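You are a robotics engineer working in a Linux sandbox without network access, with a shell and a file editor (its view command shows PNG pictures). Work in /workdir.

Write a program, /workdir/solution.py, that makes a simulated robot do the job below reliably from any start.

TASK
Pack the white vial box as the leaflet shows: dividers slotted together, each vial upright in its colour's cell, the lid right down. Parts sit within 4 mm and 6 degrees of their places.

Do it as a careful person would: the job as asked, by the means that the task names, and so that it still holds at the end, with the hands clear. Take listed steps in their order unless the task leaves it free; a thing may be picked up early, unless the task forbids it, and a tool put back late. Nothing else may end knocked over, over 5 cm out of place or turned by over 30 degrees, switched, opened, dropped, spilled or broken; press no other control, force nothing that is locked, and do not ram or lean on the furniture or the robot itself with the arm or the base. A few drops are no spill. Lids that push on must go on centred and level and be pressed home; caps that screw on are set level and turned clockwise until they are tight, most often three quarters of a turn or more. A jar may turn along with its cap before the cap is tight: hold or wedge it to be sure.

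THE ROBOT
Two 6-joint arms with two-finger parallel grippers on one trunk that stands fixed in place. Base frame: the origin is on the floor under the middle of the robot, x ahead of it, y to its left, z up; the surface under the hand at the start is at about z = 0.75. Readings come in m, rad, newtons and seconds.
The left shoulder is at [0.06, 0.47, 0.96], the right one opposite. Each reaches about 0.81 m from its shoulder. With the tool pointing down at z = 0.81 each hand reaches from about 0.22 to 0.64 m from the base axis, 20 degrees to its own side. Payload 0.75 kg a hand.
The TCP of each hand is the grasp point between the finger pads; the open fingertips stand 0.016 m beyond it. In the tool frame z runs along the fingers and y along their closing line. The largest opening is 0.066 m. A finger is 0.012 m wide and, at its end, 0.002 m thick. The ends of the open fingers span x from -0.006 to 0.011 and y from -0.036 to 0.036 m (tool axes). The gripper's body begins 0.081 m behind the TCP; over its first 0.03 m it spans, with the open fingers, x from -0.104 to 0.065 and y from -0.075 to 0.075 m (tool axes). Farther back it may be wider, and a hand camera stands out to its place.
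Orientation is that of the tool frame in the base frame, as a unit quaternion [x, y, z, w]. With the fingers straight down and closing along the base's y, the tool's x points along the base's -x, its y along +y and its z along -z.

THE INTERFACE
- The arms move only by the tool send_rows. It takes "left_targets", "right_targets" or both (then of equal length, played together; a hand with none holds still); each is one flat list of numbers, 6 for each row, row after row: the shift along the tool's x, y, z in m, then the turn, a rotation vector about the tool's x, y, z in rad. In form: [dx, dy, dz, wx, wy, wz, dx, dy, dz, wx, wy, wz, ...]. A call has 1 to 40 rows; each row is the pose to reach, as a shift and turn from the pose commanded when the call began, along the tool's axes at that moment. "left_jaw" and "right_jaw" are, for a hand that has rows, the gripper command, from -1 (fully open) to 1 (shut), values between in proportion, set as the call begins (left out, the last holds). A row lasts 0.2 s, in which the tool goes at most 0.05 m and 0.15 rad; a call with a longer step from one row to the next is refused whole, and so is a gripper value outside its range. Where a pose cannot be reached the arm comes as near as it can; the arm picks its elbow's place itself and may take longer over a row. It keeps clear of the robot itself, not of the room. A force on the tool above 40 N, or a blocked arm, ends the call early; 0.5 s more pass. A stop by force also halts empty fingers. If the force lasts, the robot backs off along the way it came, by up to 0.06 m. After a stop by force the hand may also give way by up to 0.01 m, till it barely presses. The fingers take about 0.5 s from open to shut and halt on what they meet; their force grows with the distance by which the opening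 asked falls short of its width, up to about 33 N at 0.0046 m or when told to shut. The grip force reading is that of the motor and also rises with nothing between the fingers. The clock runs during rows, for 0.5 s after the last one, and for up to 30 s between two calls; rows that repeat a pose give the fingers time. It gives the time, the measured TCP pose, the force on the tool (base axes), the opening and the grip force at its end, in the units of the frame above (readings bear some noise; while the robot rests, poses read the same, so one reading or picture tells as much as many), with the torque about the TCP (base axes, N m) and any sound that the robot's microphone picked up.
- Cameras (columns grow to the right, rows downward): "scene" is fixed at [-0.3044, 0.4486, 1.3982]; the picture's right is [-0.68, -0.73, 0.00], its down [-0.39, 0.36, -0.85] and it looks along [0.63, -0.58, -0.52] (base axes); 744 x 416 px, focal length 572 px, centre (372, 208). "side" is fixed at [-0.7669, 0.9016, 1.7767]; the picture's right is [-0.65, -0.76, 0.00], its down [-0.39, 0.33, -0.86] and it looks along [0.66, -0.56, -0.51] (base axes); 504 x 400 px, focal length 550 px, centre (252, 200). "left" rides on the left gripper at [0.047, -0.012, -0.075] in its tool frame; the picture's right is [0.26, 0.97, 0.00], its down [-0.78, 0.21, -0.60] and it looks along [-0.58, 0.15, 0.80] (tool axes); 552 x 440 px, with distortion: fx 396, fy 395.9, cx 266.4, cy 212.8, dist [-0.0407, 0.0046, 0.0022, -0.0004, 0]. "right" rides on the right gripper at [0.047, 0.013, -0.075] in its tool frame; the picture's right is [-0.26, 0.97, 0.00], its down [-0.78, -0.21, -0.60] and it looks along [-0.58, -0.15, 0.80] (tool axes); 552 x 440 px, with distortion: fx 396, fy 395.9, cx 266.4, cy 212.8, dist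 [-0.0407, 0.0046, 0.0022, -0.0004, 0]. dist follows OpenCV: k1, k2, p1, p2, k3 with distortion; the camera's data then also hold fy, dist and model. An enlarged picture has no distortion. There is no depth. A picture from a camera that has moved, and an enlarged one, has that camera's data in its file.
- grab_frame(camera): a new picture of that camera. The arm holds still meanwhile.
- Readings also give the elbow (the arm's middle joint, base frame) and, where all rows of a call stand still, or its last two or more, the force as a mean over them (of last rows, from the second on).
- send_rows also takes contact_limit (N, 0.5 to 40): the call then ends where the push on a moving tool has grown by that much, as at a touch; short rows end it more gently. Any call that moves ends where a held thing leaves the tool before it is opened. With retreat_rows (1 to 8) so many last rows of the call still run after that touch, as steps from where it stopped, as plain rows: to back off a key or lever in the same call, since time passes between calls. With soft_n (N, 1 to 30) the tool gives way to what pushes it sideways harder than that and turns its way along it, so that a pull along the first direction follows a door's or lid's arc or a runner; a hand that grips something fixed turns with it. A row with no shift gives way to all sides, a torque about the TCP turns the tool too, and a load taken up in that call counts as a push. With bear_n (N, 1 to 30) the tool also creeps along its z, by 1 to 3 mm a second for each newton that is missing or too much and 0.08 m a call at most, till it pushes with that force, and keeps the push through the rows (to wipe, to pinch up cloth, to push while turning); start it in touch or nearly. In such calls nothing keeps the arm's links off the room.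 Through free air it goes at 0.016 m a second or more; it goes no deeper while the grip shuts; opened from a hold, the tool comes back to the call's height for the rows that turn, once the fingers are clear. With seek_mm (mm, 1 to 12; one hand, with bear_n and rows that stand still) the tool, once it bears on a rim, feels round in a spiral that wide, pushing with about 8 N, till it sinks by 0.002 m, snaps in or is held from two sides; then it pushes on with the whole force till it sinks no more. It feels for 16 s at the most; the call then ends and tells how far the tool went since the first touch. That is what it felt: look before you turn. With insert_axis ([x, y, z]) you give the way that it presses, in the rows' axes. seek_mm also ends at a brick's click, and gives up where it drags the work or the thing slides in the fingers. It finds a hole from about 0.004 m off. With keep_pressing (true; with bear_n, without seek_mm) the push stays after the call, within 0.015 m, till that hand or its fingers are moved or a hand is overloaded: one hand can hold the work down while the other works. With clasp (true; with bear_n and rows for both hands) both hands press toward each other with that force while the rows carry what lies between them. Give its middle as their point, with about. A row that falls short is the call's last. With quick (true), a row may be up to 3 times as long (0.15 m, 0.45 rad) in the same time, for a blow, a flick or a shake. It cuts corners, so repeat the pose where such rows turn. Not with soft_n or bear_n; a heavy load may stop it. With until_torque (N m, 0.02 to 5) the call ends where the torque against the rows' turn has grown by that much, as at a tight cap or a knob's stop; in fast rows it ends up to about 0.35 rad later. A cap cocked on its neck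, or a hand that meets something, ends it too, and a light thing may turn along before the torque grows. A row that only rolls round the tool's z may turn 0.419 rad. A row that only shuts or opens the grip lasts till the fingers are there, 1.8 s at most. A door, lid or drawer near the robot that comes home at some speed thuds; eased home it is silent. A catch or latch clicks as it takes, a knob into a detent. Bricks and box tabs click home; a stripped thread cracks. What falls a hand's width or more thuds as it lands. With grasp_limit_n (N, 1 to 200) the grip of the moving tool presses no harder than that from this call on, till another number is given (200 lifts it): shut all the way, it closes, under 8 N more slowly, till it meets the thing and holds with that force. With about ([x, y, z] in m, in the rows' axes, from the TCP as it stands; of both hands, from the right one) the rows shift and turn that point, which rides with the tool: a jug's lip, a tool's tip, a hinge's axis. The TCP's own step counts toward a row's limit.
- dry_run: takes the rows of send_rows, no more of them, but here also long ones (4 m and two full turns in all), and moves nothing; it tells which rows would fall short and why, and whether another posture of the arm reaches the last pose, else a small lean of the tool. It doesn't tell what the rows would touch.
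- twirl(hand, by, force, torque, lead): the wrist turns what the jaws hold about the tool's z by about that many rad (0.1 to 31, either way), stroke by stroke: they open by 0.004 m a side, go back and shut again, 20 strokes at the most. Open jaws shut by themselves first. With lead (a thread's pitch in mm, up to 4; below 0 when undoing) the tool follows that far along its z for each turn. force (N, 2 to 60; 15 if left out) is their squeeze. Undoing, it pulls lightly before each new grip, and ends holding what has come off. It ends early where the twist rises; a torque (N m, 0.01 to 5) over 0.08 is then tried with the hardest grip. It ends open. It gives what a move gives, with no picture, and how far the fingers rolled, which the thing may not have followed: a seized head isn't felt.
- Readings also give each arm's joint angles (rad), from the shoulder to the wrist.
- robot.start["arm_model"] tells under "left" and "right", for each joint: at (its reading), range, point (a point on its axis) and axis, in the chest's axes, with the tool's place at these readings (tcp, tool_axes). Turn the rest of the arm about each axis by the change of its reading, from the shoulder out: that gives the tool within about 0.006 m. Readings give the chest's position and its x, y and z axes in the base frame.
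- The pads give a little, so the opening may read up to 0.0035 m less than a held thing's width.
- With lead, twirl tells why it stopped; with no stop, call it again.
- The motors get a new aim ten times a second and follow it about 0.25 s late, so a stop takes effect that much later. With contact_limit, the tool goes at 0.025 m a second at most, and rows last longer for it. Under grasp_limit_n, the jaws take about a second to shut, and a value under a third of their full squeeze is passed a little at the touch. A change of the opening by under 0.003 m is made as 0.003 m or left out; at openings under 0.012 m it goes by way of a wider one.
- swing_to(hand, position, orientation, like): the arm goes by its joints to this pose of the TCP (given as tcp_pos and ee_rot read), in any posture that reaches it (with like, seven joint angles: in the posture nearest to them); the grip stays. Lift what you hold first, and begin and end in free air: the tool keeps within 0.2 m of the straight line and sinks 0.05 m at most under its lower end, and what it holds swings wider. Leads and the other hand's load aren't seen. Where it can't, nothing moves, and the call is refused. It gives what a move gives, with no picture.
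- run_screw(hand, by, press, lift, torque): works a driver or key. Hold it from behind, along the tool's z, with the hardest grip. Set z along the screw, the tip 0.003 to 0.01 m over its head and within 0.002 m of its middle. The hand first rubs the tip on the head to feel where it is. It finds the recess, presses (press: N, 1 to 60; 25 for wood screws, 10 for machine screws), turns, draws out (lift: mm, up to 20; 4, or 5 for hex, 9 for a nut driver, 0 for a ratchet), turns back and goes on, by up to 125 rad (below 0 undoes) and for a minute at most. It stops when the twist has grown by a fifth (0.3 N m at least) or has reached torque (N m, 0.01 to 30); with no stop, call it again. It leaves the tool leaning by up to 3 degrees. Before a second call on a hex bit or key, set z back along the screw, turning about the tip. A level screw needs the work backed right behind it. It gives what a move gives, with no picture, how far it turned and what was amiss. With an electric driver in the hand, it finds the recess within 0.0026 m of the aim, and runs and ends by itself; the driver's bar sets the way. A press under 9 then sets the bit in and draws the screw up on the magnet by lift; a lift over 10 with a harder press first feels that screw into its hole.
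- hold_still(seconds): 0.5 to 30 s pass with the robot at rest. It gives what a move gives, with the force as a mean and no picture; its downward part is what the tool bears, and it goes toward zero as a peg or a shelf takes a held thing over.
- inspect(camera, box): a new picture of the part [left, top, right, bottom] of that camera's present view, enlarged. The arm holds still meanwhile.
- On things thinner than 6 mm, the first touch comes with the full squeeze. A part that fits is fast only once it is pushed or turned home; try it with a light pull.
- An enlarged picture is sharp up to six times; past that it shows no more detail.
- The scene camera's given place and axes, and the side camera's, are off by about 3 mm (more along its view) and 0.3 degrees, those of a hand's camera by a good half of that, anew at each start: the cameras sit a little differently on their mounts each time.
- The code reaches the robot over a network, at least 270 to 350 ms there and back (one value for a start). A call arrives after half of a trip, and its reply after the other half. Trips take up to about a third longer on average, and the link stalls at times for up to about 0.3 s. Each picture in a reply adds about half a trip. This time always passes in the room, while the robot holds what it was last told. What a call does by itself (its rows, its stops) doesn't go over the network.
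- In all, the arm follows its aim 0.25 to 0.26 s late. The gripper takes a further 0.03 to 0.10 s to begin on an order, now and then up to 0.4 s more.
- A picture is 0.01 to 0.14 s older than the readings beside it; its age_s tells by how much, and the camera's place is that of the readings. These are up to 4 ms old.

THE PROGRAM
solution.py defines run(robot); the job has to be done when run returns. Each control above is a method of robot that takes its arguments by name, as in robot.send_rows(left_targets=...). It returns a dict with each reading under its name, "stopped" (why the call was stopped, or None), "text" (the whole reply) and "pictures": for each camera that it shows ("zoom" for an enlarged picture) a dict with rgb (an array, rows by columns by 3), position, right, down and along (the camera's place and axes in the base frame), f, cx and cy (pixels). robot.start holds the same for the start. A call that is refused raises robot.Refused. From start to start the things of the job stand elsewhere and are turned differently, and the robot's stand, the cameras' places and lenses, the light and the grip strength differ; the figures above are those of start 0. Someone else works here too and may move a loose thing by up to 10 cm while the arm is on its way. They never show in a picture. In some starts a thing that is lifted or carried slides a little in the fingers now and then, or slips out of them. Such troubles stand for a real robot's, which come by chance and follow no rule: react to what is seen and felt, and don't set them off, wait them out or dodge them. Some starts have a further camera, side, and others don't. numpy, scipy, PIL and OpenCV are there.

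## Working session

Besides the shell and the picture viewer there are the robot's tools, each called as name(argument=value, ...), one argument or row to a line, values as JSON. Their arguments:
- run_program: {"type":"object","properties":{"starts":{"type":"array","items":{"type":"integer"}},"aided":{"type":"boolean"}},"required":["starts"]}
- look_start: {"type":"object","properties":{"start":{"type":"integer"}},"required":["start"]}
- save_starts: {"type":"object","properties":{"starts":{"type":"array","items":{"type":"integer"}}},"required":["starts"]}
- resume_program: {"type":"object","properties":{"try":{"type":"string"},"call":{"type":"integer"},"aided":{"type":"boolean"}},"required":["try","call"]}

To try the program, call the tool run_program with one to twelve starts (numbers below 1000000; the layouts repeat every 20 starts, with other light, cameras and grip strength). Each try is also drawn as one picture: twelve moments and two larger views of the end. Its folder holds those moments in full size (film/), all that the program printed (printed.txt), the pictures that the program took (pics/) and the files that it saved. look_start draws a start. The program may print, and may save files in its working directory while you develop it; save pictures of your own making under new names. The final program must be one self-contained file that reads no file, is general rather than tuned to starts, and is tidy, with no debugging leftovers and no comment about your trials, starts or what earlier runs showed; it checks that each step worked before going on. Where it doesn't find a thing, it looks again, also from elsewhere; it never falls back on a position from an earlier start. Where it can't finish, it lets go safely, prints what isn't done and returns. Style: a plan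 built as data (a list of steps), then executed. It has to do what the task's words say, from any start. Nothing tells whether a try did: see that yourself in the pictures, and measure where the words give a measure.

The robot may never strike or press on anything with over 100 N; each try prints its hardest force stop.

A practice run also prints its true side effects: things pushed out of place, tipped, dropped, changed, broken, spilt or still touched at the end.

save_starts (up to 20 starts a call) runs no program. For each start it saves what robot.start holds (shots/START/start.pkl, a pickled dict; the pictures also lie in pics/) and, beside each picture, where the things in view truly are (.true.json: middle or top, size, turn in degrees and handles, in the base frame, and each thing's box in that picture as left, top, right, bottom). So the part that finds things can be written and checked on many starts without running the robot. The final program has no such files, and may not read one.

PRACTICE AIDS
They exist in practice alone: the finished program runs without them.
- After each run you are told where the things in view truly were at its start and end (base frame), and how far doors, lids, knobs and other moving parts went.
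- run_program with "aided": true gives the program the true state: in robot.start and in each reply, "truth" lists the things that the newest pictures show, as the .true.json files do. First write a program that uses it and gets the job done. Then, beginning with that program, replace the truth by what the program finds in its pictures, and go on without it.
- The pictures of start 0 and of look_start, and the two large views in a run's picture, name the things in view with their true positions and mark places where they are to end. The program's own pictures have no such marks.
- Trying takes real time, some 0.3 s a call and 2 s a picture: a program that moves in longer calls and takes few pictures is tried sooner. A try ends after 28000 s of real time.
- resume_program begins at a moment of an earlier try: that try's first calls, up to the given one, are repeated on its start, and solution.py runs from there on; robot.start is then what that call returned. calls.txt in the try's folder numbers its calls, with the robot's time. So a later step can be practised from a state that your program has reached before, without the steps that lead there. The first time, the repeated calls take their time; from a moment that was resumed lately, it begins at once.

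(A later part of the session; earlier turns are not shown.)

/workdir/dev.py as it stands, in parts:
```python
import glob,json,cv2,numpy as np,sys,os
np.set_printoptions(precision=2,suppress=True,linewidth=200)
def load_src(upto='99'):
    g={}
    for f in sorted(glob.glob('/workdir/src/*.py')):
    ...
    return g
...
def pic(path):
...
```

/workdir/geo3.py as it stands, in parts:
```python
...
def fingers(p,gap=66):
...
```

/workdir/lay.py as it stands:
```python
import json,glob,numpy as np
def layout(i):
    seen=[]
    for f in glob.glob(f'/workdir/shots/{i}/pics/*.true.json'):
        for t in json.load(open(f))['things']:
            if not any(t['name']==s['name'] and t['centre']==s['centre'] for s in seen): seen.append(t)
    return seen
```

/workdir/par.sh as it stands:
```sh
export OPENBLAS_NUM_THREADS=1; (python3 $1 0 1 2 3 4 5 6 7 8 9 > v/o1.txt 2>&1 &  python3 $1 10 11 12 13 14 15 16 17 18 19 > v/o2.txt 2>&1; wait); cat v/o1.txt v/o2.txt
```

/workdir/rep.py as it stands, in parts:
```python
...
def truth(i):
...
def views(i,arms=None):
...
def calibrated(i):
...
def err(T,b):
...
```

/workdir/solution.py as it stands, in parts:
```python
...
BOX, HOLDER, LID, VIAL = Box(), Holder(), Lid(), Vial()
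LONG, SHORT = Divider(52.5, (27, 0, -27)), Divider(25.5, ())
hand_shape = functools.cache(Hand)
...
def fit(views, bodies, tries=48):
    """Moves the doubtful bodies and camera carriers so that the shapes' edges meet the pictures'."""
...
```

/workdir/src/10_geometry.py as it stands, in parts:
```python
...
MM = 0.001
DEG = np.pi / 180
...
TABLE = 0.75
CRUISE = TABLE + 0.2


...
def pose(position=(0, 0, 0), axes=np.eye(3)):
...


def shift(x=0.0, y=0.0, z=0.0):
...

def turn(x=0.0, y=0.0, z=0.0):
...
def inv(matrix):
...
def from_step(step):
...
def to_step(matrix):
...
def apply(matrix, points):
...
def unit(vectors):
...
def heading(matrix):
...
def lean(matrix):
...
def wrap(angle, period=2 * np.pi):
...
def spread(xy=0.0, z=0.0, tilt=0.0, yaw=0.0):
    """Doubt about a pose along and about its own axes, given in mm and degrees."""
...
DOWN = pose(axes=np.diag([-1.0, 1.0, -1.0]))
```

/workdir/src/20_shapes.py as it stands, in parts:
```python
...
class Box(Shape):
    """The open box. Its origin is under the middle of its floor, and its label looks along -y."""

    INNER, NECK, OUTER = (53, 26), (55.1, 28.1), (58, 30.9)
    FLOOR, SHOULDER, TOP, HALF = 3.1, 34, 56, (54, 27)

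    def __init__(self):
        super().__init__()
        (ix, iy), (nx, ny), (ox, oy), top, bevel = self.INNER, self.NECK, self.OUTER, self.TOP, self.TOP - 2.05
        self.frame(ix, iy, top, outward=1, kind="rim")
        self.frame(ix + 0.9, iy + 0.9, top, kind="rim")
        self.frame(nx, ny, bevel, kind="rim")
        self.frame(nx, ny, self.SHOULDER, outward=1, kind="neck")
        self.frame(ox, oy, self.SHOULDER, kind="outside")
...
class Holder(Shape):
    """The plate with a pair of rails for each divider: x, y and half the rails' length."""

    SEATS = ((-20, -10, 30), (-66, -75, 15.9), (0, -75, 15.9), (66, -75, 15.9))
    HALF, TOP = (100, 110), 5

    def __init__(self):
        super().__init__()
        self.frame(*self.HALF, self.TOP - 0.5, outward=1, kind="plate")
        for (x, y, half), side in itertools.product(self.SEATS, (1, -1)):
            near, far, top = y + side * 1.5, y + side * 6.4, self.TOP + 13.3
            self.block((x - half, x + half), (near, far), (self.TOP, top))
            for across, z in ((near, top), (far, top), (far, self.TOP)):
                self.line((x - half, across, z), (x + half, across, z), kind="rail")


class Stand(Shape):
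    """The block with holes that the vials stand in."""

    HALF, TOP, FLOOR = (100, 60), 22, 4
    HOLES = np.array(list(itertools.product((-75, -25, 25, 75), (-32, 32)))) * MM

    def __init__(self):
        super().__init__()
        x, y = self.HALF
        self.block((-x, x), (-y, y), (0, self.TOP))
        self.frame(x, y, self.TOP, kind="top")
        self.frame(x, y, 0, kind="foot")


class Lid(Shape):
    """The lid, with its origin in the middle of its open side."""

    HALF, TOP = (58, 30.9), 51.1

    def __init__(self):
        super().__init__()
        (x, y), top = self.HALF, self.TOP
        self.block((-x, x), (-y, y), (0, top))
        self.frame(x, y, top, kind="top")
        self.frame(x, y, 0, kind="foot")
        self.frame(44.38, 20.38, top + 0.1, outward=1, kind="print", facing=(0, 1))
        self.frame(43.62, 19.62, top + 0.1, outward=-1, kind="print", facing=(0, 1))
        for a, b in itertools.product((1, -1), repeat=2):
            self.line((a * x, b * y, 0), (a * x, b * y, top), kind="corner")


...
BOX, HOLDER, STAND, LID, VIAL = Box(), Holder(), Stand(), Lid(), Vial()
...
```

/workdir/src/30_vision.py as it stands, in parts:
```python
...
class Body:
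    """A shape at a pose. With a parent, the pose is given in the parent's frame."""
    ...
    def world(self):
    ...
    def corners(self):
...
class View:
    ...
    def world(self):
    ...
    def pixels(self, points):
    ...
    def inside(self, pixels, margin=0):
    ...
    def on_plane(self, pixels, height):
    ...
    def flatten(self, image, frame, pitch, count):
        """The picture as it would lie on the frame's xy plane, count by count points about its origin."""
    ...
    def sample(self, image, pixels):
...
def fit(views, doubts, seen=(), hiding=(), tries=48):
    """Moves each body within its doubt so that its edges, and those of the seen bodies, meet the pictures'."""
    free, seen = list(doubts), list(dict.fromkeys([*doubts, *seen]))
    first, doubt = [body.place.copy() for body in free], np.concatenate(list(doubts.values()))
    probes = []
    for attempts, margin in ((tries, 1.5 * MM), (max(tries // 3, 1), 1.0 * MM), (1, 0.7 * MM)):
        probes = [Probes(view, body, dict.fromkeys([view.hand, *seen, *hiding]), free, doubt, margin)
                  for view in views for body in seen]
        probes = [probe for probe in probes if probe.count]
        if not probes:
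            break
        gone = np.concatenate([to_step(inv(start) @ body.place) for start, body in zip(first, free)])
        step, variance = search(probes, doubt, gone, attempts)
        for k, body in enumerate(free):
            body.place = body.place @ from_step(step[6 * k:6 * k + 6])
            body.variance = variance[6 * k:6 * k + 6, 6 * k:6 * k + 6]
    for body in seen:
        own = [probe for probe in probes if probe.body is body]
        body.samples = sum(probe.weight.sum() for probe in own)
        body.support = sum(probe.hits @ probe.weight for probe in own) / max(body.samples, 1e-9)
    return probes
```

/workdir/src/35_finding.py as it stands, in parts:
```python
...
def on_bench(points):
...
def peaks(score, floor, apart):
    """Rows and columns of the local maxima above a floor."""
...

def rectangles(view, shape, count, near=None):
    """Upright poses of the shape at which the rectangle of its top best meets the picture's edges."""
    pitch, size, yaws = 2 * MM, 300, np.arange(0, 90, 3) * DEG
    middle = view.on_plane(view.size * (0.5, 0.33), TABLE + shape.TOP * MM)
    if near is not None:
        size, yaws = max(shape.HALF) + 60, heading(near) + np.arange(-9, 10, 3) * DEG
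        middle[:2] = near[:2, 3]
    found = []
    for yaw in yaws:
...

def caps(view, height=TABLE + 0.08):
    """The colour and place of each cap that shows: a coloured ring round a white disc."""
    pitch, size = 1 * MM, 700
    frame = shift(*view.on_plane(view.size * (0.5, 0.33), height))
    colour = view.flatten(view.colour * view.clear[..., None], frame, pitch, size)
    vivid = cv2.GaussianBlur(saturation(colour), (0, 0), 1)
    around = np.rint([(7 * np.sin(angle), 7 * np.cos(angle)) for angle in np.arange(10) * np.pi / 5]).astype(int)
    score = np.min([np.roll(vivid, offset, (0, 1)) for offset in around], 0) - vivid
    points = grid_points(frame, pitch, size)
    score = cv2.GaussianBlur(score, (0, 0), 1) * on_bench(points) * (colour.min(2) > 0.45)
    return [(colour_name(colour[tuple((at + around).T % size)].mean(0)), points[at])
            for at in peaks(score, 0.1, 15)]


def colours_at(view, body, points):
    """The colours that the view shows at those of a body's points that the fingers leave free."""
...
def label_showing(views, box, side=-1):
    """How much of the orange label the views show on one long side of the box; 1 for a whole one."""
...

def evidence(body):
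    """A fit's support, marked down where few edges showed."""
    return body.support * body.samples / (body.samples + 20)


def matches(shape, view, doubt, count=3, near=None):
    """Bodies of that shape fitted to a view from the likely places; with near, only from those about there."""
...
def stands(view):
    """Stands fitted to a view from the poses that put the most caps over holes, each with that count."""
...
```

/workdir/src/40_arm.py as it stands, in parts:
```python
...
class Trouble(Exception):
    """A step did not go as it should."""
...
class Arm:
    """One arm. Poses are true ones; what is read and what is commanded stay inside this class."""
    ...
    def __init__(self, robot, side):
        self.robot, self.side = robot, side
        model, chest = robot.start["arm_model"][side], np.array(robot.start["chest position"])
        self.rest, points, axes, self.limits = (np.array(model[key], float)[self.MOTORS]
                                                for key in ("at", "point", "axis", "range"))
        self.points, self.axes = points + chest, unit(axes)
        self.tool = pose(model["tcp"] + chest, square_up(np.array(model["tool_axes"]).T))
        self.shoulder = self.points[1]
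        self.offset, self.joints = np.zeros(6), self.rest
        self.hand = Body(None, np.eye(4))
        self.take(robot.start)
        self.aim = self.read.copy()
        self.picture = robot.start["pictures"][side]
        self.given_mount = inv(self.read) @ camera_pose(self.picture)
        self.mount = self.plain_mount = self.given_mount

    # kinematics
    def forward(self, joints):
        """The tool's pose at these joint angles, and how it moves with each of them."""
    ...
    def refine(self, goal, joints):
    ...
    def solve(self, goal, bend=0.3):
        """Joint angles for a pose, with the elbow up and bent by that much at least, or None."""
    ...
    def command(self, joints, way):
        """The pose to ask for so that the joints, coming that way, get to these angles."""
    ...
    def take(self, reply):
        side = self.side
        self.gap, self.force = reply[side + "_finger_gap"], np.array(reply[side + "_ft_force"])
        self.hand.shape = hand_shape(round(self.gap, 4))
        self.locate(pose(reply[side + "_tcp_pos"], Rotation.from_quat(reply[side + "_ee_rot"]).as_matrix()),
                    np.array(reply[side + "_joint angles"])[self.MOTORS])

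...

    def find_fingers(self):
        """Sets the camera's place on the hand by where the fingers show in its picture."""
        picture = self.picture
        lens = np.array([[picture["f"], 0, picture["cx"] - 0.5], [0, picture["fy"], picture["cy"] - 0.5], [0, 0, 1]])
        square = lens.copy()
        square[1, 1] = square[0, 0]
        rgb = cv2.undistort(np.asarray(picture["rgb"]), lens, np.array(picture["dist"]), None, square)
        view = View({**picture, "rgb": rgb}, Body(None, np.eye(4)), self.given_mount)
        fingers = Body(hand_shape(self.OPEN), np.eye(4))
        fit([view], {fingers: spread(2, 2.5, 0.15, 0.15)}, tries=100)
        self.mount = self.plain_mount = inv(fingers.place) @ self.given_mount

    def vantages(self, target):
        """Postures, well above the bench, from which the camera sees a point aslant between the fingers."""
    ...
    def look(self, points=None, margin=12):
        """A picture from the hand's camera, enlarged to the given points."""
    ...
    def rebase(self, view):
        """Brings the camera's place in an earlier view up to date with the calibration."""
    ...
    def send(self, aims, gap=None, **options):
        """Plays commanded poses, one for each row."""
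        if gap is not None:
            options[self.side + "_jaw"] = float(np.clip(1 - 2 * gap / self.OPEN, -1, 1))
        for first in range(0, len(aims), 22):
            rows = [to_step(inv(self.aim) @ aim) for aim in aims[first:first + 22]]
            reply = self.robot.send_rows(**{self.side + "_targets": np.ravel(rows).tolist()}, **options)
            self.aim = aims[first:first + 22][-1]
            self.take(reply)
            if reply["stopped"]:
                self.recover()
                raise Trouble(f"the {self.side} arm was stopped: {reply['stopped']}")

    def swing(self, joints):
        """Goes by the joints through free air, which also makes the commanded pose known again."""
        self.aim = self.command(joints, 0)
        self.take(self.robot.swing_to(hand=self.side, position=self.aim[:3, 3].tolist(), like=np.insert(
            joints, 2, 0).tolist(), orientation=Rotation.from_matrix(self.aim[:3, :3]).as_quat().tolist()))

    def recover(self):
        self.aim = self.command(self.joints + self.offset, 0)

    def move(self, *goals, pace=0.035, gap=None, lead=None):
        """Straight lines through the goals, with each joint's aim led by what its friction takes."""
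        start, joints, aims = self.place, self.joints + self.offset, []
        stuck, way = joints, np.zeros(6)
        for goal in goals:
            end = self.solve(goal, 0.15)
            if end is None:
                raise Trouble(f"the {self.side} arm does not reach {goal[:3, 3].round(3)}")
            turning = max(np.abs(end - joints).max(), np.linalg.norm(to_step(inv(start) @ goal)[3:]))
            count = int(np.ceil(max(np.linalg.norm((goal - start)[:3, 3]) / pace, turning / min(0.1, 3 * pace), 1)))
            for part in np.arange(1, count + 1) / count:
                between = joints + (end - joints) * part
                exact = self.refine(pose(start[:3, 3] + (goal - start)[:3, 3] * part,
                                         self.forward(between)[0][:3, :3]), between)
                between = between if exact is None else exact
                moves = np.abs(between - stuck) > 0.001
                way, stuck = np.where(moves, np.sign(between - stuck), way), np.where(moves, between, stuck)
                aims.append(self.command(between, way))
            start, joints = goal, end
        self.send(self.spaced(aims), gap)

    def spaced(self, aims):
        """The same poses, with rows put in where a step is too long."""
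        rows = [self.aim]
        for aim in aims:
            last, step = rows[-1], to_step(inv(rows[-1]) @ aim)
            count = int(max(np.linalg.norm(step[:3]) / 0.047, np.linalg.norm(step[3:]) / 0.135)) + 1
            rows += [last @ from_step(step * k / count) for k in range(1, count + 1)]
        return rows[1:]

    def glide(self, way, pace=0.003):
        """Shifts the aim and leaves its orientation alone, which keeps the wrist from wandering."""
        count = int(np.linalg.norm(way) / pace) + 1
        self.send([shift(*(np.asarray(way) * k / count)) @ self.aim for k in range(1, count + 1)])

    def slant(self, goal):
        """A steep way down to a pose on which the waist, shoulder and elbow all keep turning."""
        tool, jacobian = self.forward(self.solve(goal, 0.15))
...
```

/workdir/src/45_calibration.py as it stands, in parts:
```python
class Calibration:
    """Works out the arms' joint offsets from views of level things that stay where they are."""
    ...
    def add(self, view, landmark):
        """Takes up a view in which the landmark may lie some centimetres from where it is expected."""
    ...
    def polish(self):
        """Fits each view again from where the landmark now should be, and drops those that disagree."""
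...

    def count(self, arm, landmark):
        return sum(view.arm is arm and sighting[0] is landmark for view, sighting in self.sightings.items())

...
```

View /workdir/v/a.png

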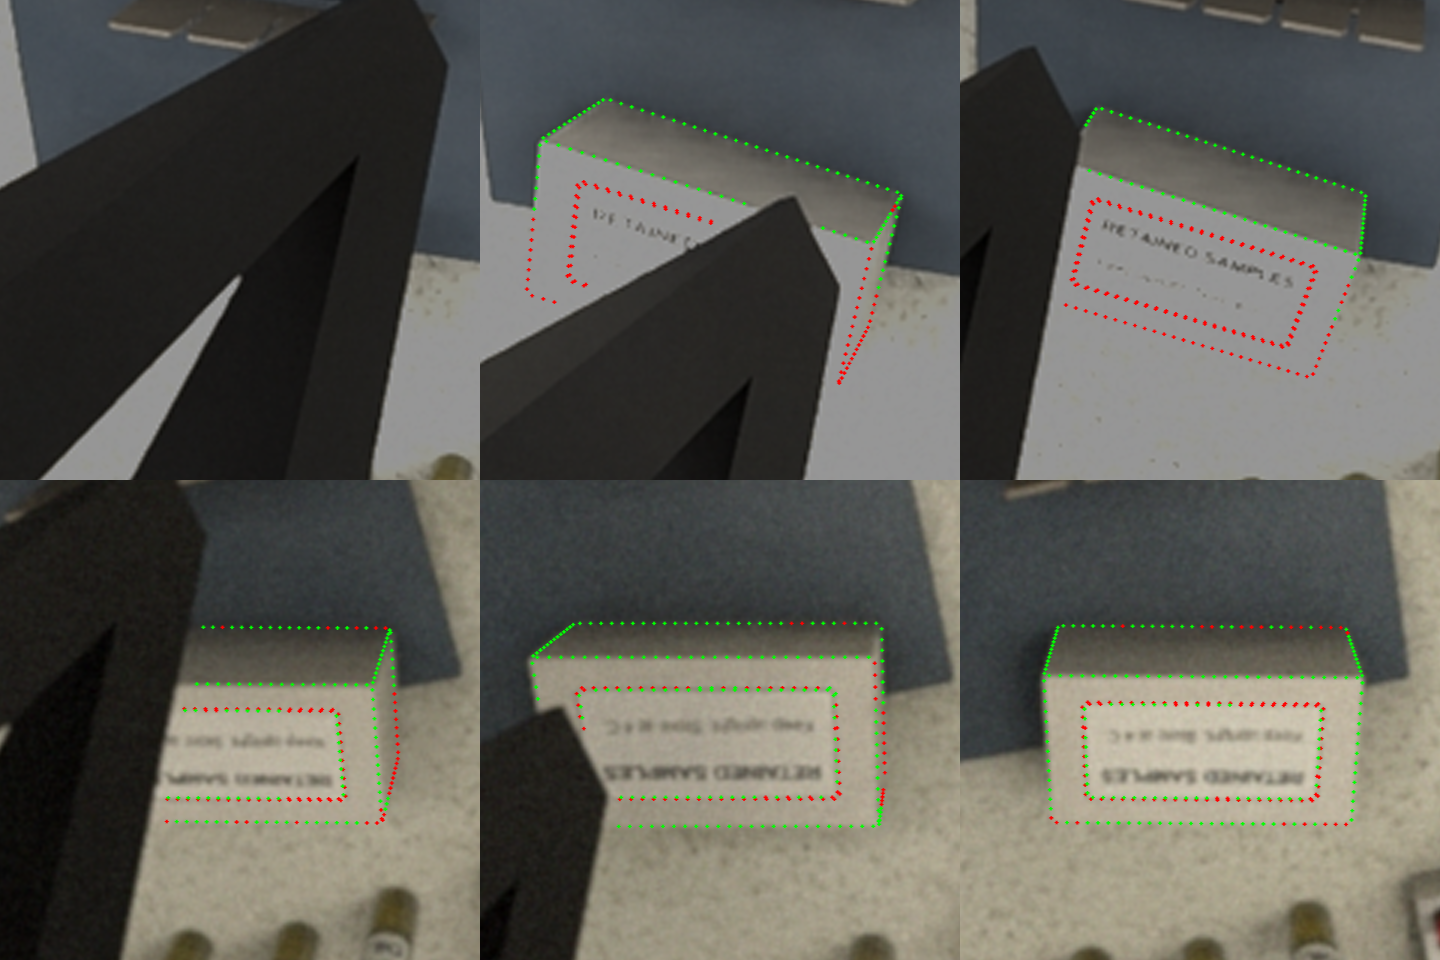

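```bash
cd /workdir && python3 - <<'EOF'
s=open('src/35_finding.py').read()
a=s.index('def rectangles('); b=s.index('def caps(')
s=s[:a]+'''def sides(view, frame, pitch, size, half):
    """For each point of the frame's plane, how well the sides of a rectangle about it lie on clean edges."""
    tone, clear = (view.flatten(image, frame, pitch, size) for image in (view.tone, view.clear))
    slopes = [cv2.Sobel(tone, -1, 1 - axis, axis, ksize=1) for axis in (0, 1)]
    total, reach = 0, [round(length * MM / pitch) for length in half]
    for axis, stretch in ((0, np.array((0, 1))), (1, np.array((1, 0)))):
        power = cv2.transform(cv2.blur(slopes[axis], 1 + 8 * stretch) ** 2, np.ones((1, 3)) / 3)
        clutter = cv2.transform(cv2.blur(slopes[1 - axis] ** 2, 1 + 8 * stretch), np.ones((1, 3)) / 3)
        strength = np.where(clear > 0.99, power / (power + 6 * clutter + 0.05 ** 2), 0.2).astype(np.float32)
        strength = cv2.dilate(strength, np.ones(1 + 2 * stretch, np.uint8))
        side = np.sqrt(cv2.blur(strength, 1 + 2 * reach[1 - axis] * stretch).clip(0))
        total = total + np.roll(side, reach[axis], 1 - axis) + np.roll(side, -reach[axis], 1 - axis)
    total[:reach[1]] = total[-reach[1]:] = total[:, :reach[0]] = total[:, -reach[0]:] = 0
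    return total


def rectangles(view, shape, count, near=None):
    """Upright poses of the shape at which its level rectangles best meet the picture's edges."""
    pitch, size, yaws = 2 * MM, 280, np.arange(0, 180, 4) * DEG
    middle = view.on_plane(view.size * (0.5, 0.33), TABLE)
    if near is not None:
        size, yaws, middle = max(shape.HALF) + 60, heading(near) + np.arange(-9, 10, 3) * DEG, near[:3, 3]
    found = []
    for yaw in yaws:
        frame = shift(*middle[:2], TABLE) @ turn(z=yaw)
        score = sum(sides(view, frame @ shift(z=z * MM), pitch, size, half) for *half, z in shape.FRAMES)
        for row, column in peaks(score, score.max() * 0.8, 9):
            found.append((score[row, column], frame @ shift(*(np.array([column, row]) - (size - 1) / 2) * pitch)))
    places = [place for _, place in sorted(found, key=lambda item: -item[0]) if on_bench(place[:3, 3])]
    return distinct(places)[:count]


def distinct(places):
    kept = []
    for place in places[:200]:
        if not any(np.linalg.norm((place - other)[:2, 3]) < 8 * MM
                   and abs(wrap(heading(place) - heading(other), np.pi)) < 9 * DEG for other in kept):
            kept.append(place)
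    return kept


'''+s[b:]
s=s.replace('''def evidence(body):
    """A fit's support, marked down where few edges showed."""
    return body.support * body.samples / (body.samples + 20)
''','''def print_showing(views, lid):
    """In what share of the views that show it the lid's top is blank at its margin and printed in the middle."""
    margin = np.array([(x, y, LID.TOP) for x in range(-52, 53, 8) for y in (-25, 25)]) * MM
    middle = np.array([(x, y, LID.TOP) for x in range(-34, 35, 1) for y in range(-12, 13, 2)]) * MM
    votes = []
    for view in views:
        blank, inked = (colours_at(view, lid, points).mean(1) for points in (margin, middle))
        if len(blank) > len(margin) / 2 and len(inked):
            white = np.median(blank)
            votes.append(white > 0.6 and np.percentile(blank, 8) > 0.88 * white
                         and np.percentile(inked, 3) < 0.9 * np.median(inked) and np.median(inked) > 0.9 * white)
    return sum(votes) / max(len(votes), 1)


def evidence(*bodies):
    """The support of fitted bodies, marked down where few edges showed."""
    return sum(body.support * body.samples for body in bodies) / (sum(body.samples for body in bodies) + 20)
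''')
open('src/35_finding.py','w').write(s)
s=open('src/20_shapes.py').read()
s=s.replace('''    FLOOR, SHOULDER, TOP, HALF = 3.1, 34, 56, (54, 27)
''','''    FLOOR, SHOULDER, TOP, HALF = 3.1, 34, 56, OUTER
    FRAMES = ((54, 27, TOP), (*OUTER, 0))
''').replace('''    HALF, TOP = (100, 110), 5
''','''    HALF, TOP = (100, 110), 5
    FRAMES = ((*HALF, TOP),)
''').replace('''    HALF, TOP, FLOOR = (100, 60), 22, 4
''','''    HALF, TOP, FLOOR = (100, 60), 22, 4
    FRAMES = ((*HALF, TOP),)
''').replace('''    HALF, TOP = (58, 30.9), 51.1
''','''    HALF, TOP = (58, 30.9), 51.1
    FRAMES = ((*HALF, TOP + 4), (*HALF, 4))
''')
open('src/20_shapes.py','w').write(s)
EOF
cat > t2.py <<'EOF'
from rep import *
import time,sys
for i in map(int,sys.argv[1:]):
    A,V,box,stand=calibrated(i); T=truth(i); t=time.time(); out=[]
    vs=[V[k] for k in(1,6,7,8)]
    G=distinct([g for v in vs for g in rectangles(v,LID,3)]); t1=time.time()-t
    c=[]
    for g in G:
        b=Body(LID,g@shift(z=.004)); fit(vs,{b:spread(3,3,4,2)},tries=24); c.append((evidence(b),print_showing(vs,b),b))
    c.sort(key=lambda x:-x[0]-.3*x[1])
    out.append(' '.join(f'{s:.2f}+{p:.1f}:{err(T["lid"],b)}' for s,p,b in c[:4]))
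    A,V=views(i)
    c=sorted([(evidence(b),min(1,label_showing([v],b,1)+label_showing([v],b,-1)),b) for v in [V[k] for k in(1,6,11)] for b in matches(BOX,v,spread(4,10,3,3),2)],key=lambda x:-x[0]-.3*x[1])
    out.append(' '.join(f'{s:.2f}+{p:.1f}:{err(T["box"],b)}' for s,p,b in c[:3]))
    print(i,round(t1,1),round(time.time()-t,1),*out,sep=' | ',flush=True)
EOF
sh par.sh t2.py
```

```text
0 | 7.2 | 15.1 | 0.66+1.0:3,-0 0.65+1.0:3,-0 0.64+1.0:4,-1 0.48+0.7:14,-0 | 0.64+0.1:23,3 0.49+0.0:236,-23 0.49+0.0:236,-22
1 | 5.8 | 13.2 | 0.57+1.0:6,-0 0.39+1.0:18,-0 0.40+0.0:163,-60 0.39+0.0:169,-58 | 0.61+0.6:5,2 0.53+0.5:4,1 0.44+0.0:15,1
2 | 6.1 | 13.9 | 0.47+1.0:10,-1 0.43+0.0:192,13 0.42+0.0:201,13 0.38+0.0:206,15 | 0.54+0.5:20,-0 0.58+0.0:19,-1 0.45+0.0:238,-13
3 | 7.1 | 15.8 | 0.55+1.0:2,1 0.43+0.0:13,1 0.41+0.0:105,-1 0.39+0.0:210,-4 | 0.51+0.7:23,0 0.53+0.3:15,-1 0.32+0.0:197,3
4 | 6.3 | 13.9 | 0.65+1.0:2,-0 0.65+1.0:1,-0 0.57+1.0:5,-2 0.40+0.8:12,0 | 0.63+0.5:19,2 0.45+0.0:214,18 0.41+0.0:219,19
5 | 7.5 | 16.1 | 0.56+1.0:8,-1 0.40+0.3:11,-1 0.45+0.0:384,-80 0.42+0.0:172,-80 | 0.62+0.7:18,2 0.66+0.5:19,2 0.31+0.0:187,-88
6 | 6.5 | 14.9 | 0.61+1.0:14,1 0.40+0.0:29,1 0.36+0.0:270,-54 0.35+0.0:49,2 | 0.67+0.8:25,-1 0.55+0.7:23,-2 0.48+0.0:202,-18
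7 | 5.7 | 13.0 | 0.69+1.0:7,1 0.68+1.0:7,1 0.67+1.0:8,1 0.44+0.0:199,69 | 0.59+0.7:22,-2 0.46+0.0:220,-13 0.40+0.0:203,-78
8 | 6.5 | 14.5 | 0.40+0.0:277,32 0.39+0.0:280,33 0.36+0.0:273,37 0.30+0.0:144,10 | 0.63+0.7:16,-1 0.58+0.7:18,-0 0.49+0.3:14,-1
9 | 6.5 | 14.2 | 0.65+1.0:3,-1 0.48+0.5:13,-1 0.39+0.5:18,-0 0.44+0.0:158,-29 | 0.61+0.5:31,1 0.64+0.4:30,-1 0.39+0.0:190,24
10 | 6.1 | 13.7 | 0.61+1.0:8,0 0.57+1.0:7,-0 0.44+0.0:171,59 0.44+0.0:9,-0 | 0.54+0.6:15,-0 0.43+0.0:220,20 0.33+0.0:231,-36
11 | 6.6 | 14.1 | 0.60+1.0:8,1 0.37+0.5:17,0 0.41+0.0:183,52 0.29+0.0:153,48 | 0.58+0.8:21,1 0.55+0.5:37,5 0.38+0.0:40,0
12 | 6.7 | 14.6 | 0.60+1.0:6,-0 0.44+0.0:9,-1 0.39+0.0:255,12 0.39+0.0:260,11 | 0.62+0.7:20,3 0.34+0.0:244,-9 0.32+0.0:244,-8
13 | 6.7 | 14.3 | 0.64+1.0:2,0 0.44+0.7:17,-0 0.42+0.0:286,-22 0.38+0.0:294,-23 | 0.62+0.7:11,2 0.45+0.0:11,1 0.42+0.0:210,-4
14 | 6.8 | 15.3 | 0.58+1.0:5,0 0.40+0.7:10,0 0.45+0.0:192,-52 0.41+0.0:202,-52 | 0.60+0.4:19,-1 0.50+0.0:253,1 0.32+0.1:18,8
15 | 6.4 | 14.7 | 0.58+1.0:5,-1 0.37+0.7:16,-1 0.42+0.0:180,41 0.41+0.0:173,41 | 0.53+0.4:14,0 0.62+0.0:10,-0 0.47+0.0:236,-23
16 | 8.1 | 15.9 | 0.63+1.0:4,1 0.62+1.0:3,1 0.47+0.7:13,0 0.46+0.7:13,0 | 0.56+0.6:7,2 0.45+0.0:209,-13 0.42+0.0:206,-14
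17 | 7.0 | 14.5 | 0.58+1.0:12,-1 0.33+1.0:10,-1 0.42+0.3:26,-1 0.39+0.0:310,22 | 0.60+0.7:26,-3 0.36+0.0:194,-21 0.31+0.0:36,-3
18 | 5.8 | 13.5 | 0.69+1.0:13,0 0.68+1.0:14,1 0.45+0.0:208,68 0.44+0.0:208,68 | 0.61+0.7:38,-2 0.59+0.7:35,-2 0.47+0.5:51,-1
19 | 8.9 | 18.6 | 0.54+1.0:5,-1 0.53+1.0:5,-0 0.44+0.0:171,-10 0.44+0.0:175,-6 | 0.55+0.1:9,-3 0.49+0.0:16,-4 0.47+0.0:241,-13
```

```bash
cd /workdir && cat > t3.py <<'EOF'
from rep import *
A,V=views(0)
xs,ys=np.arange(.19,.59,.02),np.arange(-.56,.48,.02)
P=np.array([(x,y,.79) for x in xs for y in ys])
offs=np.array([(0,0,.04),(0,0,-.04),(.025,0,0),(-.025,0,0),(0,.025,0),(0,-.025,0)])
def cover(h,g):
    v=V[1 if h=='R' else 0]; m=v.clear; v.hand.place=g
    u=v.pixels(P[:,None]+offs); return ((v.sample(m,u)>.99)&v.inside(u)).all(1)
for v in V[:2]: v.clear
def st(x,y,z,yaw,pitch): return shift(x,y,z)@turn(z=yaw*DEG)@turn(y=pitch*DEG)@DOWN
C={}
for h,s in(('R',-1),('L',1)):
    for p in itertools.product((.25,.3,.36),s*np.arange(.02,.5,.04),(1.06,1.1,1.13),(-20,0,20),(5,12,18)):
        g=st(*p)
        if A[h].solve(g) is not None: C[(h,*np.round(p,2))]=cover(h,g)
cnt=np.zeros(len(P))
for k in range(9):
    w=np.where(cnt==0,1,np.where(cnt==1,.25,.03)); b=max(C,key=lambda c:w@C[c]); cnt+=C.pop(b); print(*b,(cnt>0).mean().round(2),(cnt>1).mean().round(2))
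def show(cnt):
    for r in cnt.reshape(len(xs),-1)[::-2]: print(''.join(str(int(x)) if x else '.' for x in r[::-1]))
cnt=sum(cover(h,st(x,s*y,z,0,p))*1 for h,s in(('R',-1),('L',1)) for x,y,z,p in((.26,.06,1.08,14),(.26,.22,1.09,16),(.27,.40,1.09,16),(.36,.3,1.09,14)))
print([A['R'].solve(st(x,-y,z,0,p)) is not None for x,y,z,p in((.26,.06,1.08,14),(.26,.22,1.09,16),(.27,.40,1.09,16),(.36,.3,1.09,14))]); show(cnt)
EOF
python3 t3.py
```

```text
R 0.25 -0.06 1.13 -20.0 12.0 0.35 0.0
L 0.25 0.14 1.13 0.0 18.0 0.67 0.01
R 0.25 -0.34 1.13 0.0 18.0 0.83 0.16
L 0.25 0.14 1.13 -20.0 12.0 0.91 0.41
L 0.25 0.34 1.13 0.0 18.0 0.96 0.55
R 0.25 -0.3 1.13 20.0 12.0 0.98 0.7
R 0.25 -0.06 1.06 20.0 18.0 1.0 0.8
R 0.25 -0.46 1.1 20.0 18.0 1.0 0.9
L 0.25 0.06 1.13 20.0 18.0 1.0 0.95
[True, True, True, True]
3333333444433322222322222223222223334444333333333211
3333333344333222222122222221222222333443333333331111
2333333333333222221112222211122222333333333333211111
1233333332332222221112222211122222233233333332111111
1123333322222222211111222111112222232223333321111111
2222333222222233221111121111222322222222333222111121
222222322221112211111112111111122111222232222222221.
22221222111111221111111221111112221111112112222222..
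2222223333222222222232222232222222222333222222221111
2221111222222211111.........111112222221111122211111
```

```bash
cd /workdir
python3 - <<'EOF'
s=open('src/40_arm.py').read()
a=s.index('    def recover(self):'); 
s=s[:a]+'''    def recover(self):
        """Backs straight up after a stop, which leaves the commanded pose unknown."""
        self.aim = self.command(self.joints + self.offset, 0)
        self.synced = False

    def effort(self, *goals):
        """How awkward it is to work at these poses; infinite where one is out of reach."""
        postures = [self.solve(goal) for goal in goals]
        if any(joints is None for joints in postures):
            return np.inf
        ahead = max(apply(goal, hand_shape(self.OPEN).corners)[:, 0].max() for goal in goals)
        return (0.15 * abs(postures[0][5] - self.joints[5]) + 2 * max(abs(postures[0][5]) - 2.4, 0)
                + 2 * max(0.8 - min(joints[2] for joints in postures), 0) + 25 * max(ahead - 0.55, 0))

    def move(self, *goals, pace=0.035, gap=None):
        """Straight lines through the goals, with each joint's aim led by what its friction takes."""
        start, joints, aims = self.place, self.joints + self.offset, []
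        stuck = joints
        for goal in goals:
            end = self.solve(goal, 0.1)
            if end is None:
                raise Trouble(f"the {self.side} arm does not reach {goal[:3, 3].round(3)}")
            turning = max(np.abs(end - joints).max(), np.linalg.norm(to_step(inv(start) @ goal)[3:]))
            count = int(np.ceil(max(np.linalg.norm((goal - start)[:3, 3]) / pace, turning / min(0.12, 4 * pace), 1)))
            for part in np.arange(1, count + 1) / count:
                between = joints + (end - joints) * part
                exact = self.refine(pose(start[:3, 3] + (goal - start)[:3, 3] * part,
                                         self.forward(between)[0][:3, :3]), between)
                between = between if exact is None else exact
                moves = np.abs(between - stuck) > 0.001
                self.way, stuck = np.where(moves, np.sign(between - stuck), self.way), np.where(moves, between, stuck)
                aims.append(self.command(between, self.way))
            start, joints = goal, end
        self.send(self.spaced(aims), gap)

    def spaced(self, aims):
        """The same poses, with rows put in where a step is too long."""
        rows = [self.aim]
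        for aim in aims:
            last, step = rows[-1], to_step(inv(rows[-1]) @ aim)
            count = int(max(np.linalg.norm(step[:3]) / 0.047, np.linalg.norm(step[3:]) / 0.14)) + 1
            rows += [last @ from_step(step * k / count) for k in range(1, count + 1)]
        return rows[1:]

    def glide(self, goal, point=(0, 0, 0), pace=0.004):
        """Shifts the aim by what a point of the tool lacks, and tells what it then still lacks.

        The orientation is left alone, which keeps the wrist from wandering."""
        way = apply(goal, point) - apply(self.place, point)
        count = int(np.linalg.norm(way) / pace) + 1
        self.send([shift(*(way * k / count)) @ self.aim for k in range(1, count + 1)])
        return apply(goal, point) - apply(self.place, point)

    def slant(self, goal):
        """A steep way down to a pose on which the waist, shoulder and elbow all keep turning."""
        tool, jacobian = self.forward(self.refine(goal, self.joints))
        waist, shoulder, elbow = unit(jacobian[:3, :3].T + np.cross(jacobian[3:, :3].T, -0.2 * tool[:3, 2]))
        return (shoulder + elbow) / -(shoulder + elbow)[2] + 0.25 * waist

    def settle(self, goal, point=(0, 0, 0), within=0.8 * MM, way=None, gap=None):
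        """Comes down on a pose in one direction, so that friction is taken up and a point of the tool is right."""
        way = self.slant(goal) if way is None else way
        best = None
        for attempt in range(4):
            self.move(shift(*(-26 * MM * way)) @ goal, shift(*(-12 * MM * way)) @ goal, pace=0.012, gap=gap)
            for back in (5 * MM, 0):
                miss = self.glide(shift(*(-back * way)) @ goal, point)
            askew = np.linalg.norm(to_step(inv(self.place) @ goal)[3:])
            if max(np.linalg.norm(miss + way * miss[2]), askew / 20) < within * (1 + 0.35 * attempt):
                return
        raise Trouble(f"the {self.side} hand does not come to rest at its place")

    def grip(self, gap, force=200):
        """Opens or shuts the fingers where the hand stands."""
        self.send([self.aim] * 2, gap, grasp_limit_n=force)
'''
s=s.replace('        best = None\n        for attempt','        for attempt')
s=s.replace('''        self.offset, self.joints = np.zeros(6), self.rest
''','''        self.offset, self.joints, self.way, self.synced = np.zeros(6), self.rest, np.zeros(6), False
''').replace('''        self.aim = self.command(joints, 0)
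        self.take(self.robot.swing_to(hand=self.side, position=self.aim[:3, 3].tolist(), like=np.insert(
            joints, 2, 0).tolist(), orientation=Rotation.from_matrix(self.aim[:3, :3]).as_quat().tolist()))
''','''        aim = self.command(joints, 0)
        try:
            reply = self.robot.swing_to(hand=self.side, position=aim[:3, 3].tolist(),
                                        orientation=Rotation.from_matrix(aim[:3, :3]).as_quat().tolist(),
                                        like=np.insert(joints - self.offset, 2, 0).tolist())
        except self.robot.Refused as refusal:
            raise Trouble(f"the {self.side} arm cannot swing there: {refusal}") from None
        self.aim, self.way, self.synced = aim, np.zeros(6), True
        self.heed(reply)
''').replace('''            self.take(reply)
            if reply["stopped"]:
                self.recover()
                raise Trouble(f"the {self.side} arm was stopped: {reply['stopped']}")
''','''            self.heed(reply)

    def heed(self, reply):
        """Takes the readings. After a stop the commanded pose is only roughly known."""
        self.take(reply)
        if reply["stopped"]:
            self.aim, self.synced = self.command(self.joints + self.offset, 0), False
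            raise Trouble(f"the {self.side} arm was stopped: {reply['stopped']}")
''')
a=s.index('    def recover(self):'); b=s.index('    def effort(')
s=s[:a]+s[b:]
s=s.replace('''        self.mount = self.plain_mount = self.given_mount
''','''        self.mount = self.plain_mount = self.find_mount()
''').replace('''    def find_fingers(self):
        """Sets the camera's place on the hand by where the fingers show in its picture."""''','''    def find_mount(self):
        """The camera's place on the hand, by where the fingers show in its picture."""''').replace('''        self.mount = self.plain_mount = inv(fingers.place) @ self.given_mount
''','''        return inv(fingers.place) @ self.given_mount
''').replace('fingers = Body(hand_shape(self.OPEN), np.eye(4))','fingers = Body(self.hand.shape, np.eye(4))')
s=s.replace('self.gap, self.force = reply[side + "_finger_gap"], np.array(reply[side + "_ft_force"])','self.gap = reply[side + "_finger_gap"]')
open('src/40_arm.py','w').write(s)
EOF
cat > src/50_bench.py <<'EOF'


# ---------------------------------------------------------------- what stands where

SURVEY = (("left", 0.34, 0, 18), ("right", -0.06, -20, 12), ("right", -0.2, 10, 15), ("right", -0.34, 0, 18),
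          ("right", -0.45, 20, 15), ("left", 0.06, 20, 16), ("left", 0.15, -20, 12), ("left", 0.24, 0, 15))


def best_of(candidates, least, enough):
    """The best of some scored candidates; the search ends at one that is good enough."""
    best = None
    for score, candidate in candidates:
        if score > least:
            least, best = score, candidate
        if least > enough:
            break
    return best


class Bench:
    """The arms, the things on the bench as they were last seen, and the ways of finding them."""

    def __init__(self, robot):
        self.left, self.right = self.arms = Arm(robot, "left"), Arm(robot, "right")
        self.calibration = Calibration(self.arms)
        self.box = self.stand = self.holder = self.lid = None
        self.dividers, self.vials, self.views = [], [], []

    def things(self):
        return [body for body in (self.box, self.stand, self.holder, self.lid, *self.dividers, *self.vials) if body]

    def around(self, body):
        return [other for other in self.things() if np.linalg.norm(other.middle() - body.middle()) < 0.16]

    def packed(self):
        return [body for body in self.things() if body.parent is self.box]

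    # getting about

    def other(self, arm):
        return self.right if arm is self.left else self.left

    def rise(self, arm):
        """Straight up until the hand and its load pass over everything."""
        load = [body.corners() for body in self.things() if body.parent is arm.hand]
        lowest = np.concatenate([apply(arm.place, arm.hand.shape.corners), *load])[:, 2].min()
        if lowest < OVERHEAD - 6 * MM:
            arm.move(shift(z=OVERHEAD - lowest) @ arm.place, pace=0.02)

    def travel(self, arm, goal, gap=None):
        self.withdraw(self.other(arm))
        self.cross(arm, goal, gap)

    def cross(self, arm, goal, gap=None):
        self.rise(arm)
        if not arm.synced or lean(arm.place @ DOWN) > 15 * DEG:
            arm.swing(arm.solve(shift(z=max(CRUISE - goal[2, 3], 0)) @ goal, 0) if arm.solve(
                shift(z=max(CRUISE - goal[2, 3], 0)) @ goal, 0) is not None else arm.solve(goal, 0))
        arm.move(goal, gap=gap)

    def withdraw(self, arm):
        """Takes a hand out of the middle, to its own side."""
        side = np.sign(arm.shoulder[1])
        if arm.place[1, 3] * side < 0.3:
            goals = [shift(0.3, 0.34 * side, CRUISE) @ turn(z=yaw * DEG) @ DOWN for yaw in range(0, 360, 15)]
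            self.cross(arm, min(goals, key=arm.effort))

    def view_from(self, arm, joints, points=None, margin=30):
        """A picture from a posture, or None where the arm cannot get there."""
        if joints is None:
            return None
        if arm.forward(joints)[0][1, 3] * np.sign(arm.shoulder[1]) < 0.3:
            self.withdraw(self.other(arm))
        self.rise(arm)
        try:
            arm.swing(joints)
        except Trouble:
            return None
        if arm.gap < arm.OPEN - 3 * MM and not any(body.parent is arm.hand for body in self.things()):
            arm.grip(arm.OPEN)
        return arm.look(points, margin)

    def survey(self, again=0):
        """Pictures of the whole bench; each further survey takes them from other places."""
        views = []
        for side, y, yaw, pitch in SURVEY:
            arm = getattr(self, side)
            goal = (shift(0.25 + 0.045 * again, y + 0.05 * np.sign(y) * (again % 2), 1.12 - 0.025 * again)
                    @ turn(z=yaw * (-1) ** again * DEG) @ turn(y=(pitch - 4 * again) * DEG) @ DOWN)
            views.append(self.view_from(arm, arm.solve(goal)))
        return [view for view in views if view]

    def circle(self, arm, body, count, taken, zoom=True):
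        """Pictures of a body from postures that differ as much as they can."""
        postures = arm.vantages(body.middle())
        for _ in range(min(count, len(postures))):
            taken.append(max(postures, key=lambda joints: min(
                np.linalg.norm((joints - other) * (1, 1, 1, 1, 1, 0.4)) for other in taken or [arm.joints])))
            view = self.view_from(arm, taken[-1], body.corners() if zoom else None, 40)
            if view:
                yield view

    def search(self, find, name, last=None):
        """Tries the pictures at hand, then new ones of the last known place, then new surveys."""
        if self.views and find([view.arm.rebase(view) for view in self.views]):
            return
        if last is not None:
            arm = self.left if last.middle()[1] > 0.03 else self.right
            if find(list(self.circle(arm, last, 3, [], zoom=False))):
                return
        for again in (0, 1, 2)[bool(self.views):]:
            if find(self.survey(again)):
                return
        raise Trouble(f"the {name} is not to be found")

    # finding

    def get_bearings(self):
        """Finds the box and the stand, calibrates the arms on them, and finds the other things."""
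        self.views = self.survey()
        self.search(self.calibrate_right, "box")
        self.search(self.calibrate_left, "vial stand")
        self.search(self.find_holder, "divider holder")
        views = [view.arm.rebase(view) for view in self.views]
        self.find_lid(views)
        self.find_vials(views)
        self.views = []

    def calibrate(self, arm, landmarks):
        """Whether the landmarks, each with a number of views, were seen well enough to calibrate the arm."""
        taken, before = [], dict(self.calibration.sightings)
        for landmark, count in landmarks:
            for view in self.circle(arm, landmark, count, taken):
                self.calibration.add(view, landmark)
        self.calibration.polish()
        if self.calibration.count(arm, landmarks[0][0]) >= landmarks[0][1] - 1:
            return True
        self.calibration.sightings = before
        self.calibration.solve()
        return False

    def calibrate_right(self, views):
        views = sorted(views, key=lambda view: view.arm is not self.right)
        box = best_of(((evidence(body) + 0.3 * min(1, sum(label_showing([view], body, side) for side in (1, -1))), body)
                       for view in views for body in matches(BOX, view, spread(4, 10, 3, 3), 2)), 0.52, 0.72)
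        if box is None or not self.calibrate(self.right, [(box, 4)]):
            return False
        views = [view.arm.rebase(view) for view in (*self.calibration.sightings, *views) if view.arm is self.right]
        if label_showing(views, box, 1) > label_showing(views, box, -1):
            self.calibration.turn_round(box)
        self.box = box
        return True

    def calibrate_left(self, views):
        stand = best_of(((evidence(body) + 0.08 * count, body) for view in views if view.arm is self.left
                         for body, count in stands(view)), 0.75, np.inf)
        if stand is None or not self.calibrate(self.left, [(stand, 3), (self.box, 1)]):
            return False
        self.stand = stand
        return True

    def find_box(self, views):
        def candidates():
            for view in views:
                for guess in rectangles(view, BOX, 2):
                    box = Body(BOX, guess @ turn(z=np.pi * (np.cos(heading(guess) - heading(self.box.place)) < 0)))
                    inside = [Body(body.shape, body.place, box) for body in self.packed()]
                    fit(views, {box: spread(3, 0.5, 0.2, 2)}, inside, tries=24)
                    yield evidence(box, *inside), box
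        found = best_of(candidates(), 0.5, 0.6)
        if found:
            self.box.place = found.place
        return found

    def find_holder(self, views):
        def candidates():
            for view in sorted(views, key=lambda view: abs(view.world()[1, 3] + 0.3)):
                for guess, flip in itertools.product(rectangles(view, HOLDER, 2), (0, np.pi)):
                    holder = Body(HOLDER, guess @ turn(z=flip))
                    cards = [Body(LONG if half > 20 else SHORT, shift(x * MM, y * MM, HOLDER.TOP * MM), holder)
                             for x, y, half in HOLDER.SEATS]
                    fit(views, {holder: spread(3, 0.5, 0.2, 2)}, cards, tries=16)
                    yield evidence(holder, *sorted(cards, key=evidence)[len(self.packed()):]), (holder, cards)
        found = best_of(candidates(), 0.47, 0.55)
        if found:
            self.holder, cards = found
            self.dividers = [card for card in self.dividers if card.parent is self.box] + [
                card for card in cards if card.support > 0.3]
        return found

    def find_lid(self, views):
        def candidates():
            for view in sorted(views, key=lambda view: abs(view.world()[1, 3] + 0.3)):
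                for guess in rectangles(view, LID, 3):
                    lid = Body(LID, guess @ shift(z=4 * MM))
                    fit(views, {lid: spread(3, 3, 4, 2)}, tries=24)
                    yield evidence(lid) + 0.3 * print_showing(views, lid), lid
        self.lid = best_of(candidates(), 0.55, 0.8)
        return self.lid

    def find_vials(self, views):
        """Adds the standing vials that the views show and that are not known yet."""
        for view in views:
            for colour, point in caps(view):
                if all(np.linalg.norm(vial.middle()[:2] - point[:2]) > 16 * MM for vial in self.vials):
                    in_stand = (np.abs(apply(inv(self.stand.place), point)[:2]) < np.array(STAND.HALF) * MM).all()
                    vial = Body(VIAL, shift(*point[:2], TABLE + STAND.FLOOR * MM * in_stand), colour=colour)
                    self.vials.append(vial)
EOF
python3 - <<'EOF'
s=open('/workdir/src/45_calibration.py').read()
s=s.replace('''    def count(self''','''    def turn_round(self, landmark):
        """Gives a landmark that looks the same from both ends the opposite heading."""
        landmark.place = landmark.place @ turn(z=np.pi)
        for view, (mark, seen, root) in self.sightings.items():
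            if mark is landmark:
                self.sightings[view] = mark, seen @ turn(z=np.pi), root * (-1, -1, 1, -1, -1, 1)

    def count(self''')
open('/workdir/src/45_calibration.py','w').write(s)
s=open('/workdir/src/10_geometry.py').read()
s=s.replace('CRUISE = TABLE + 0.2\n','OVERHEAD = TABLE + 0.1     # what is this high passes over all the things of the job\nCRUISE = TABLE + 0.2       # height of a hand that looks about or waits\n')
open('/workdir/src/10_geometry.py','w').write(s)
EOF
```

```text
(no output)
```

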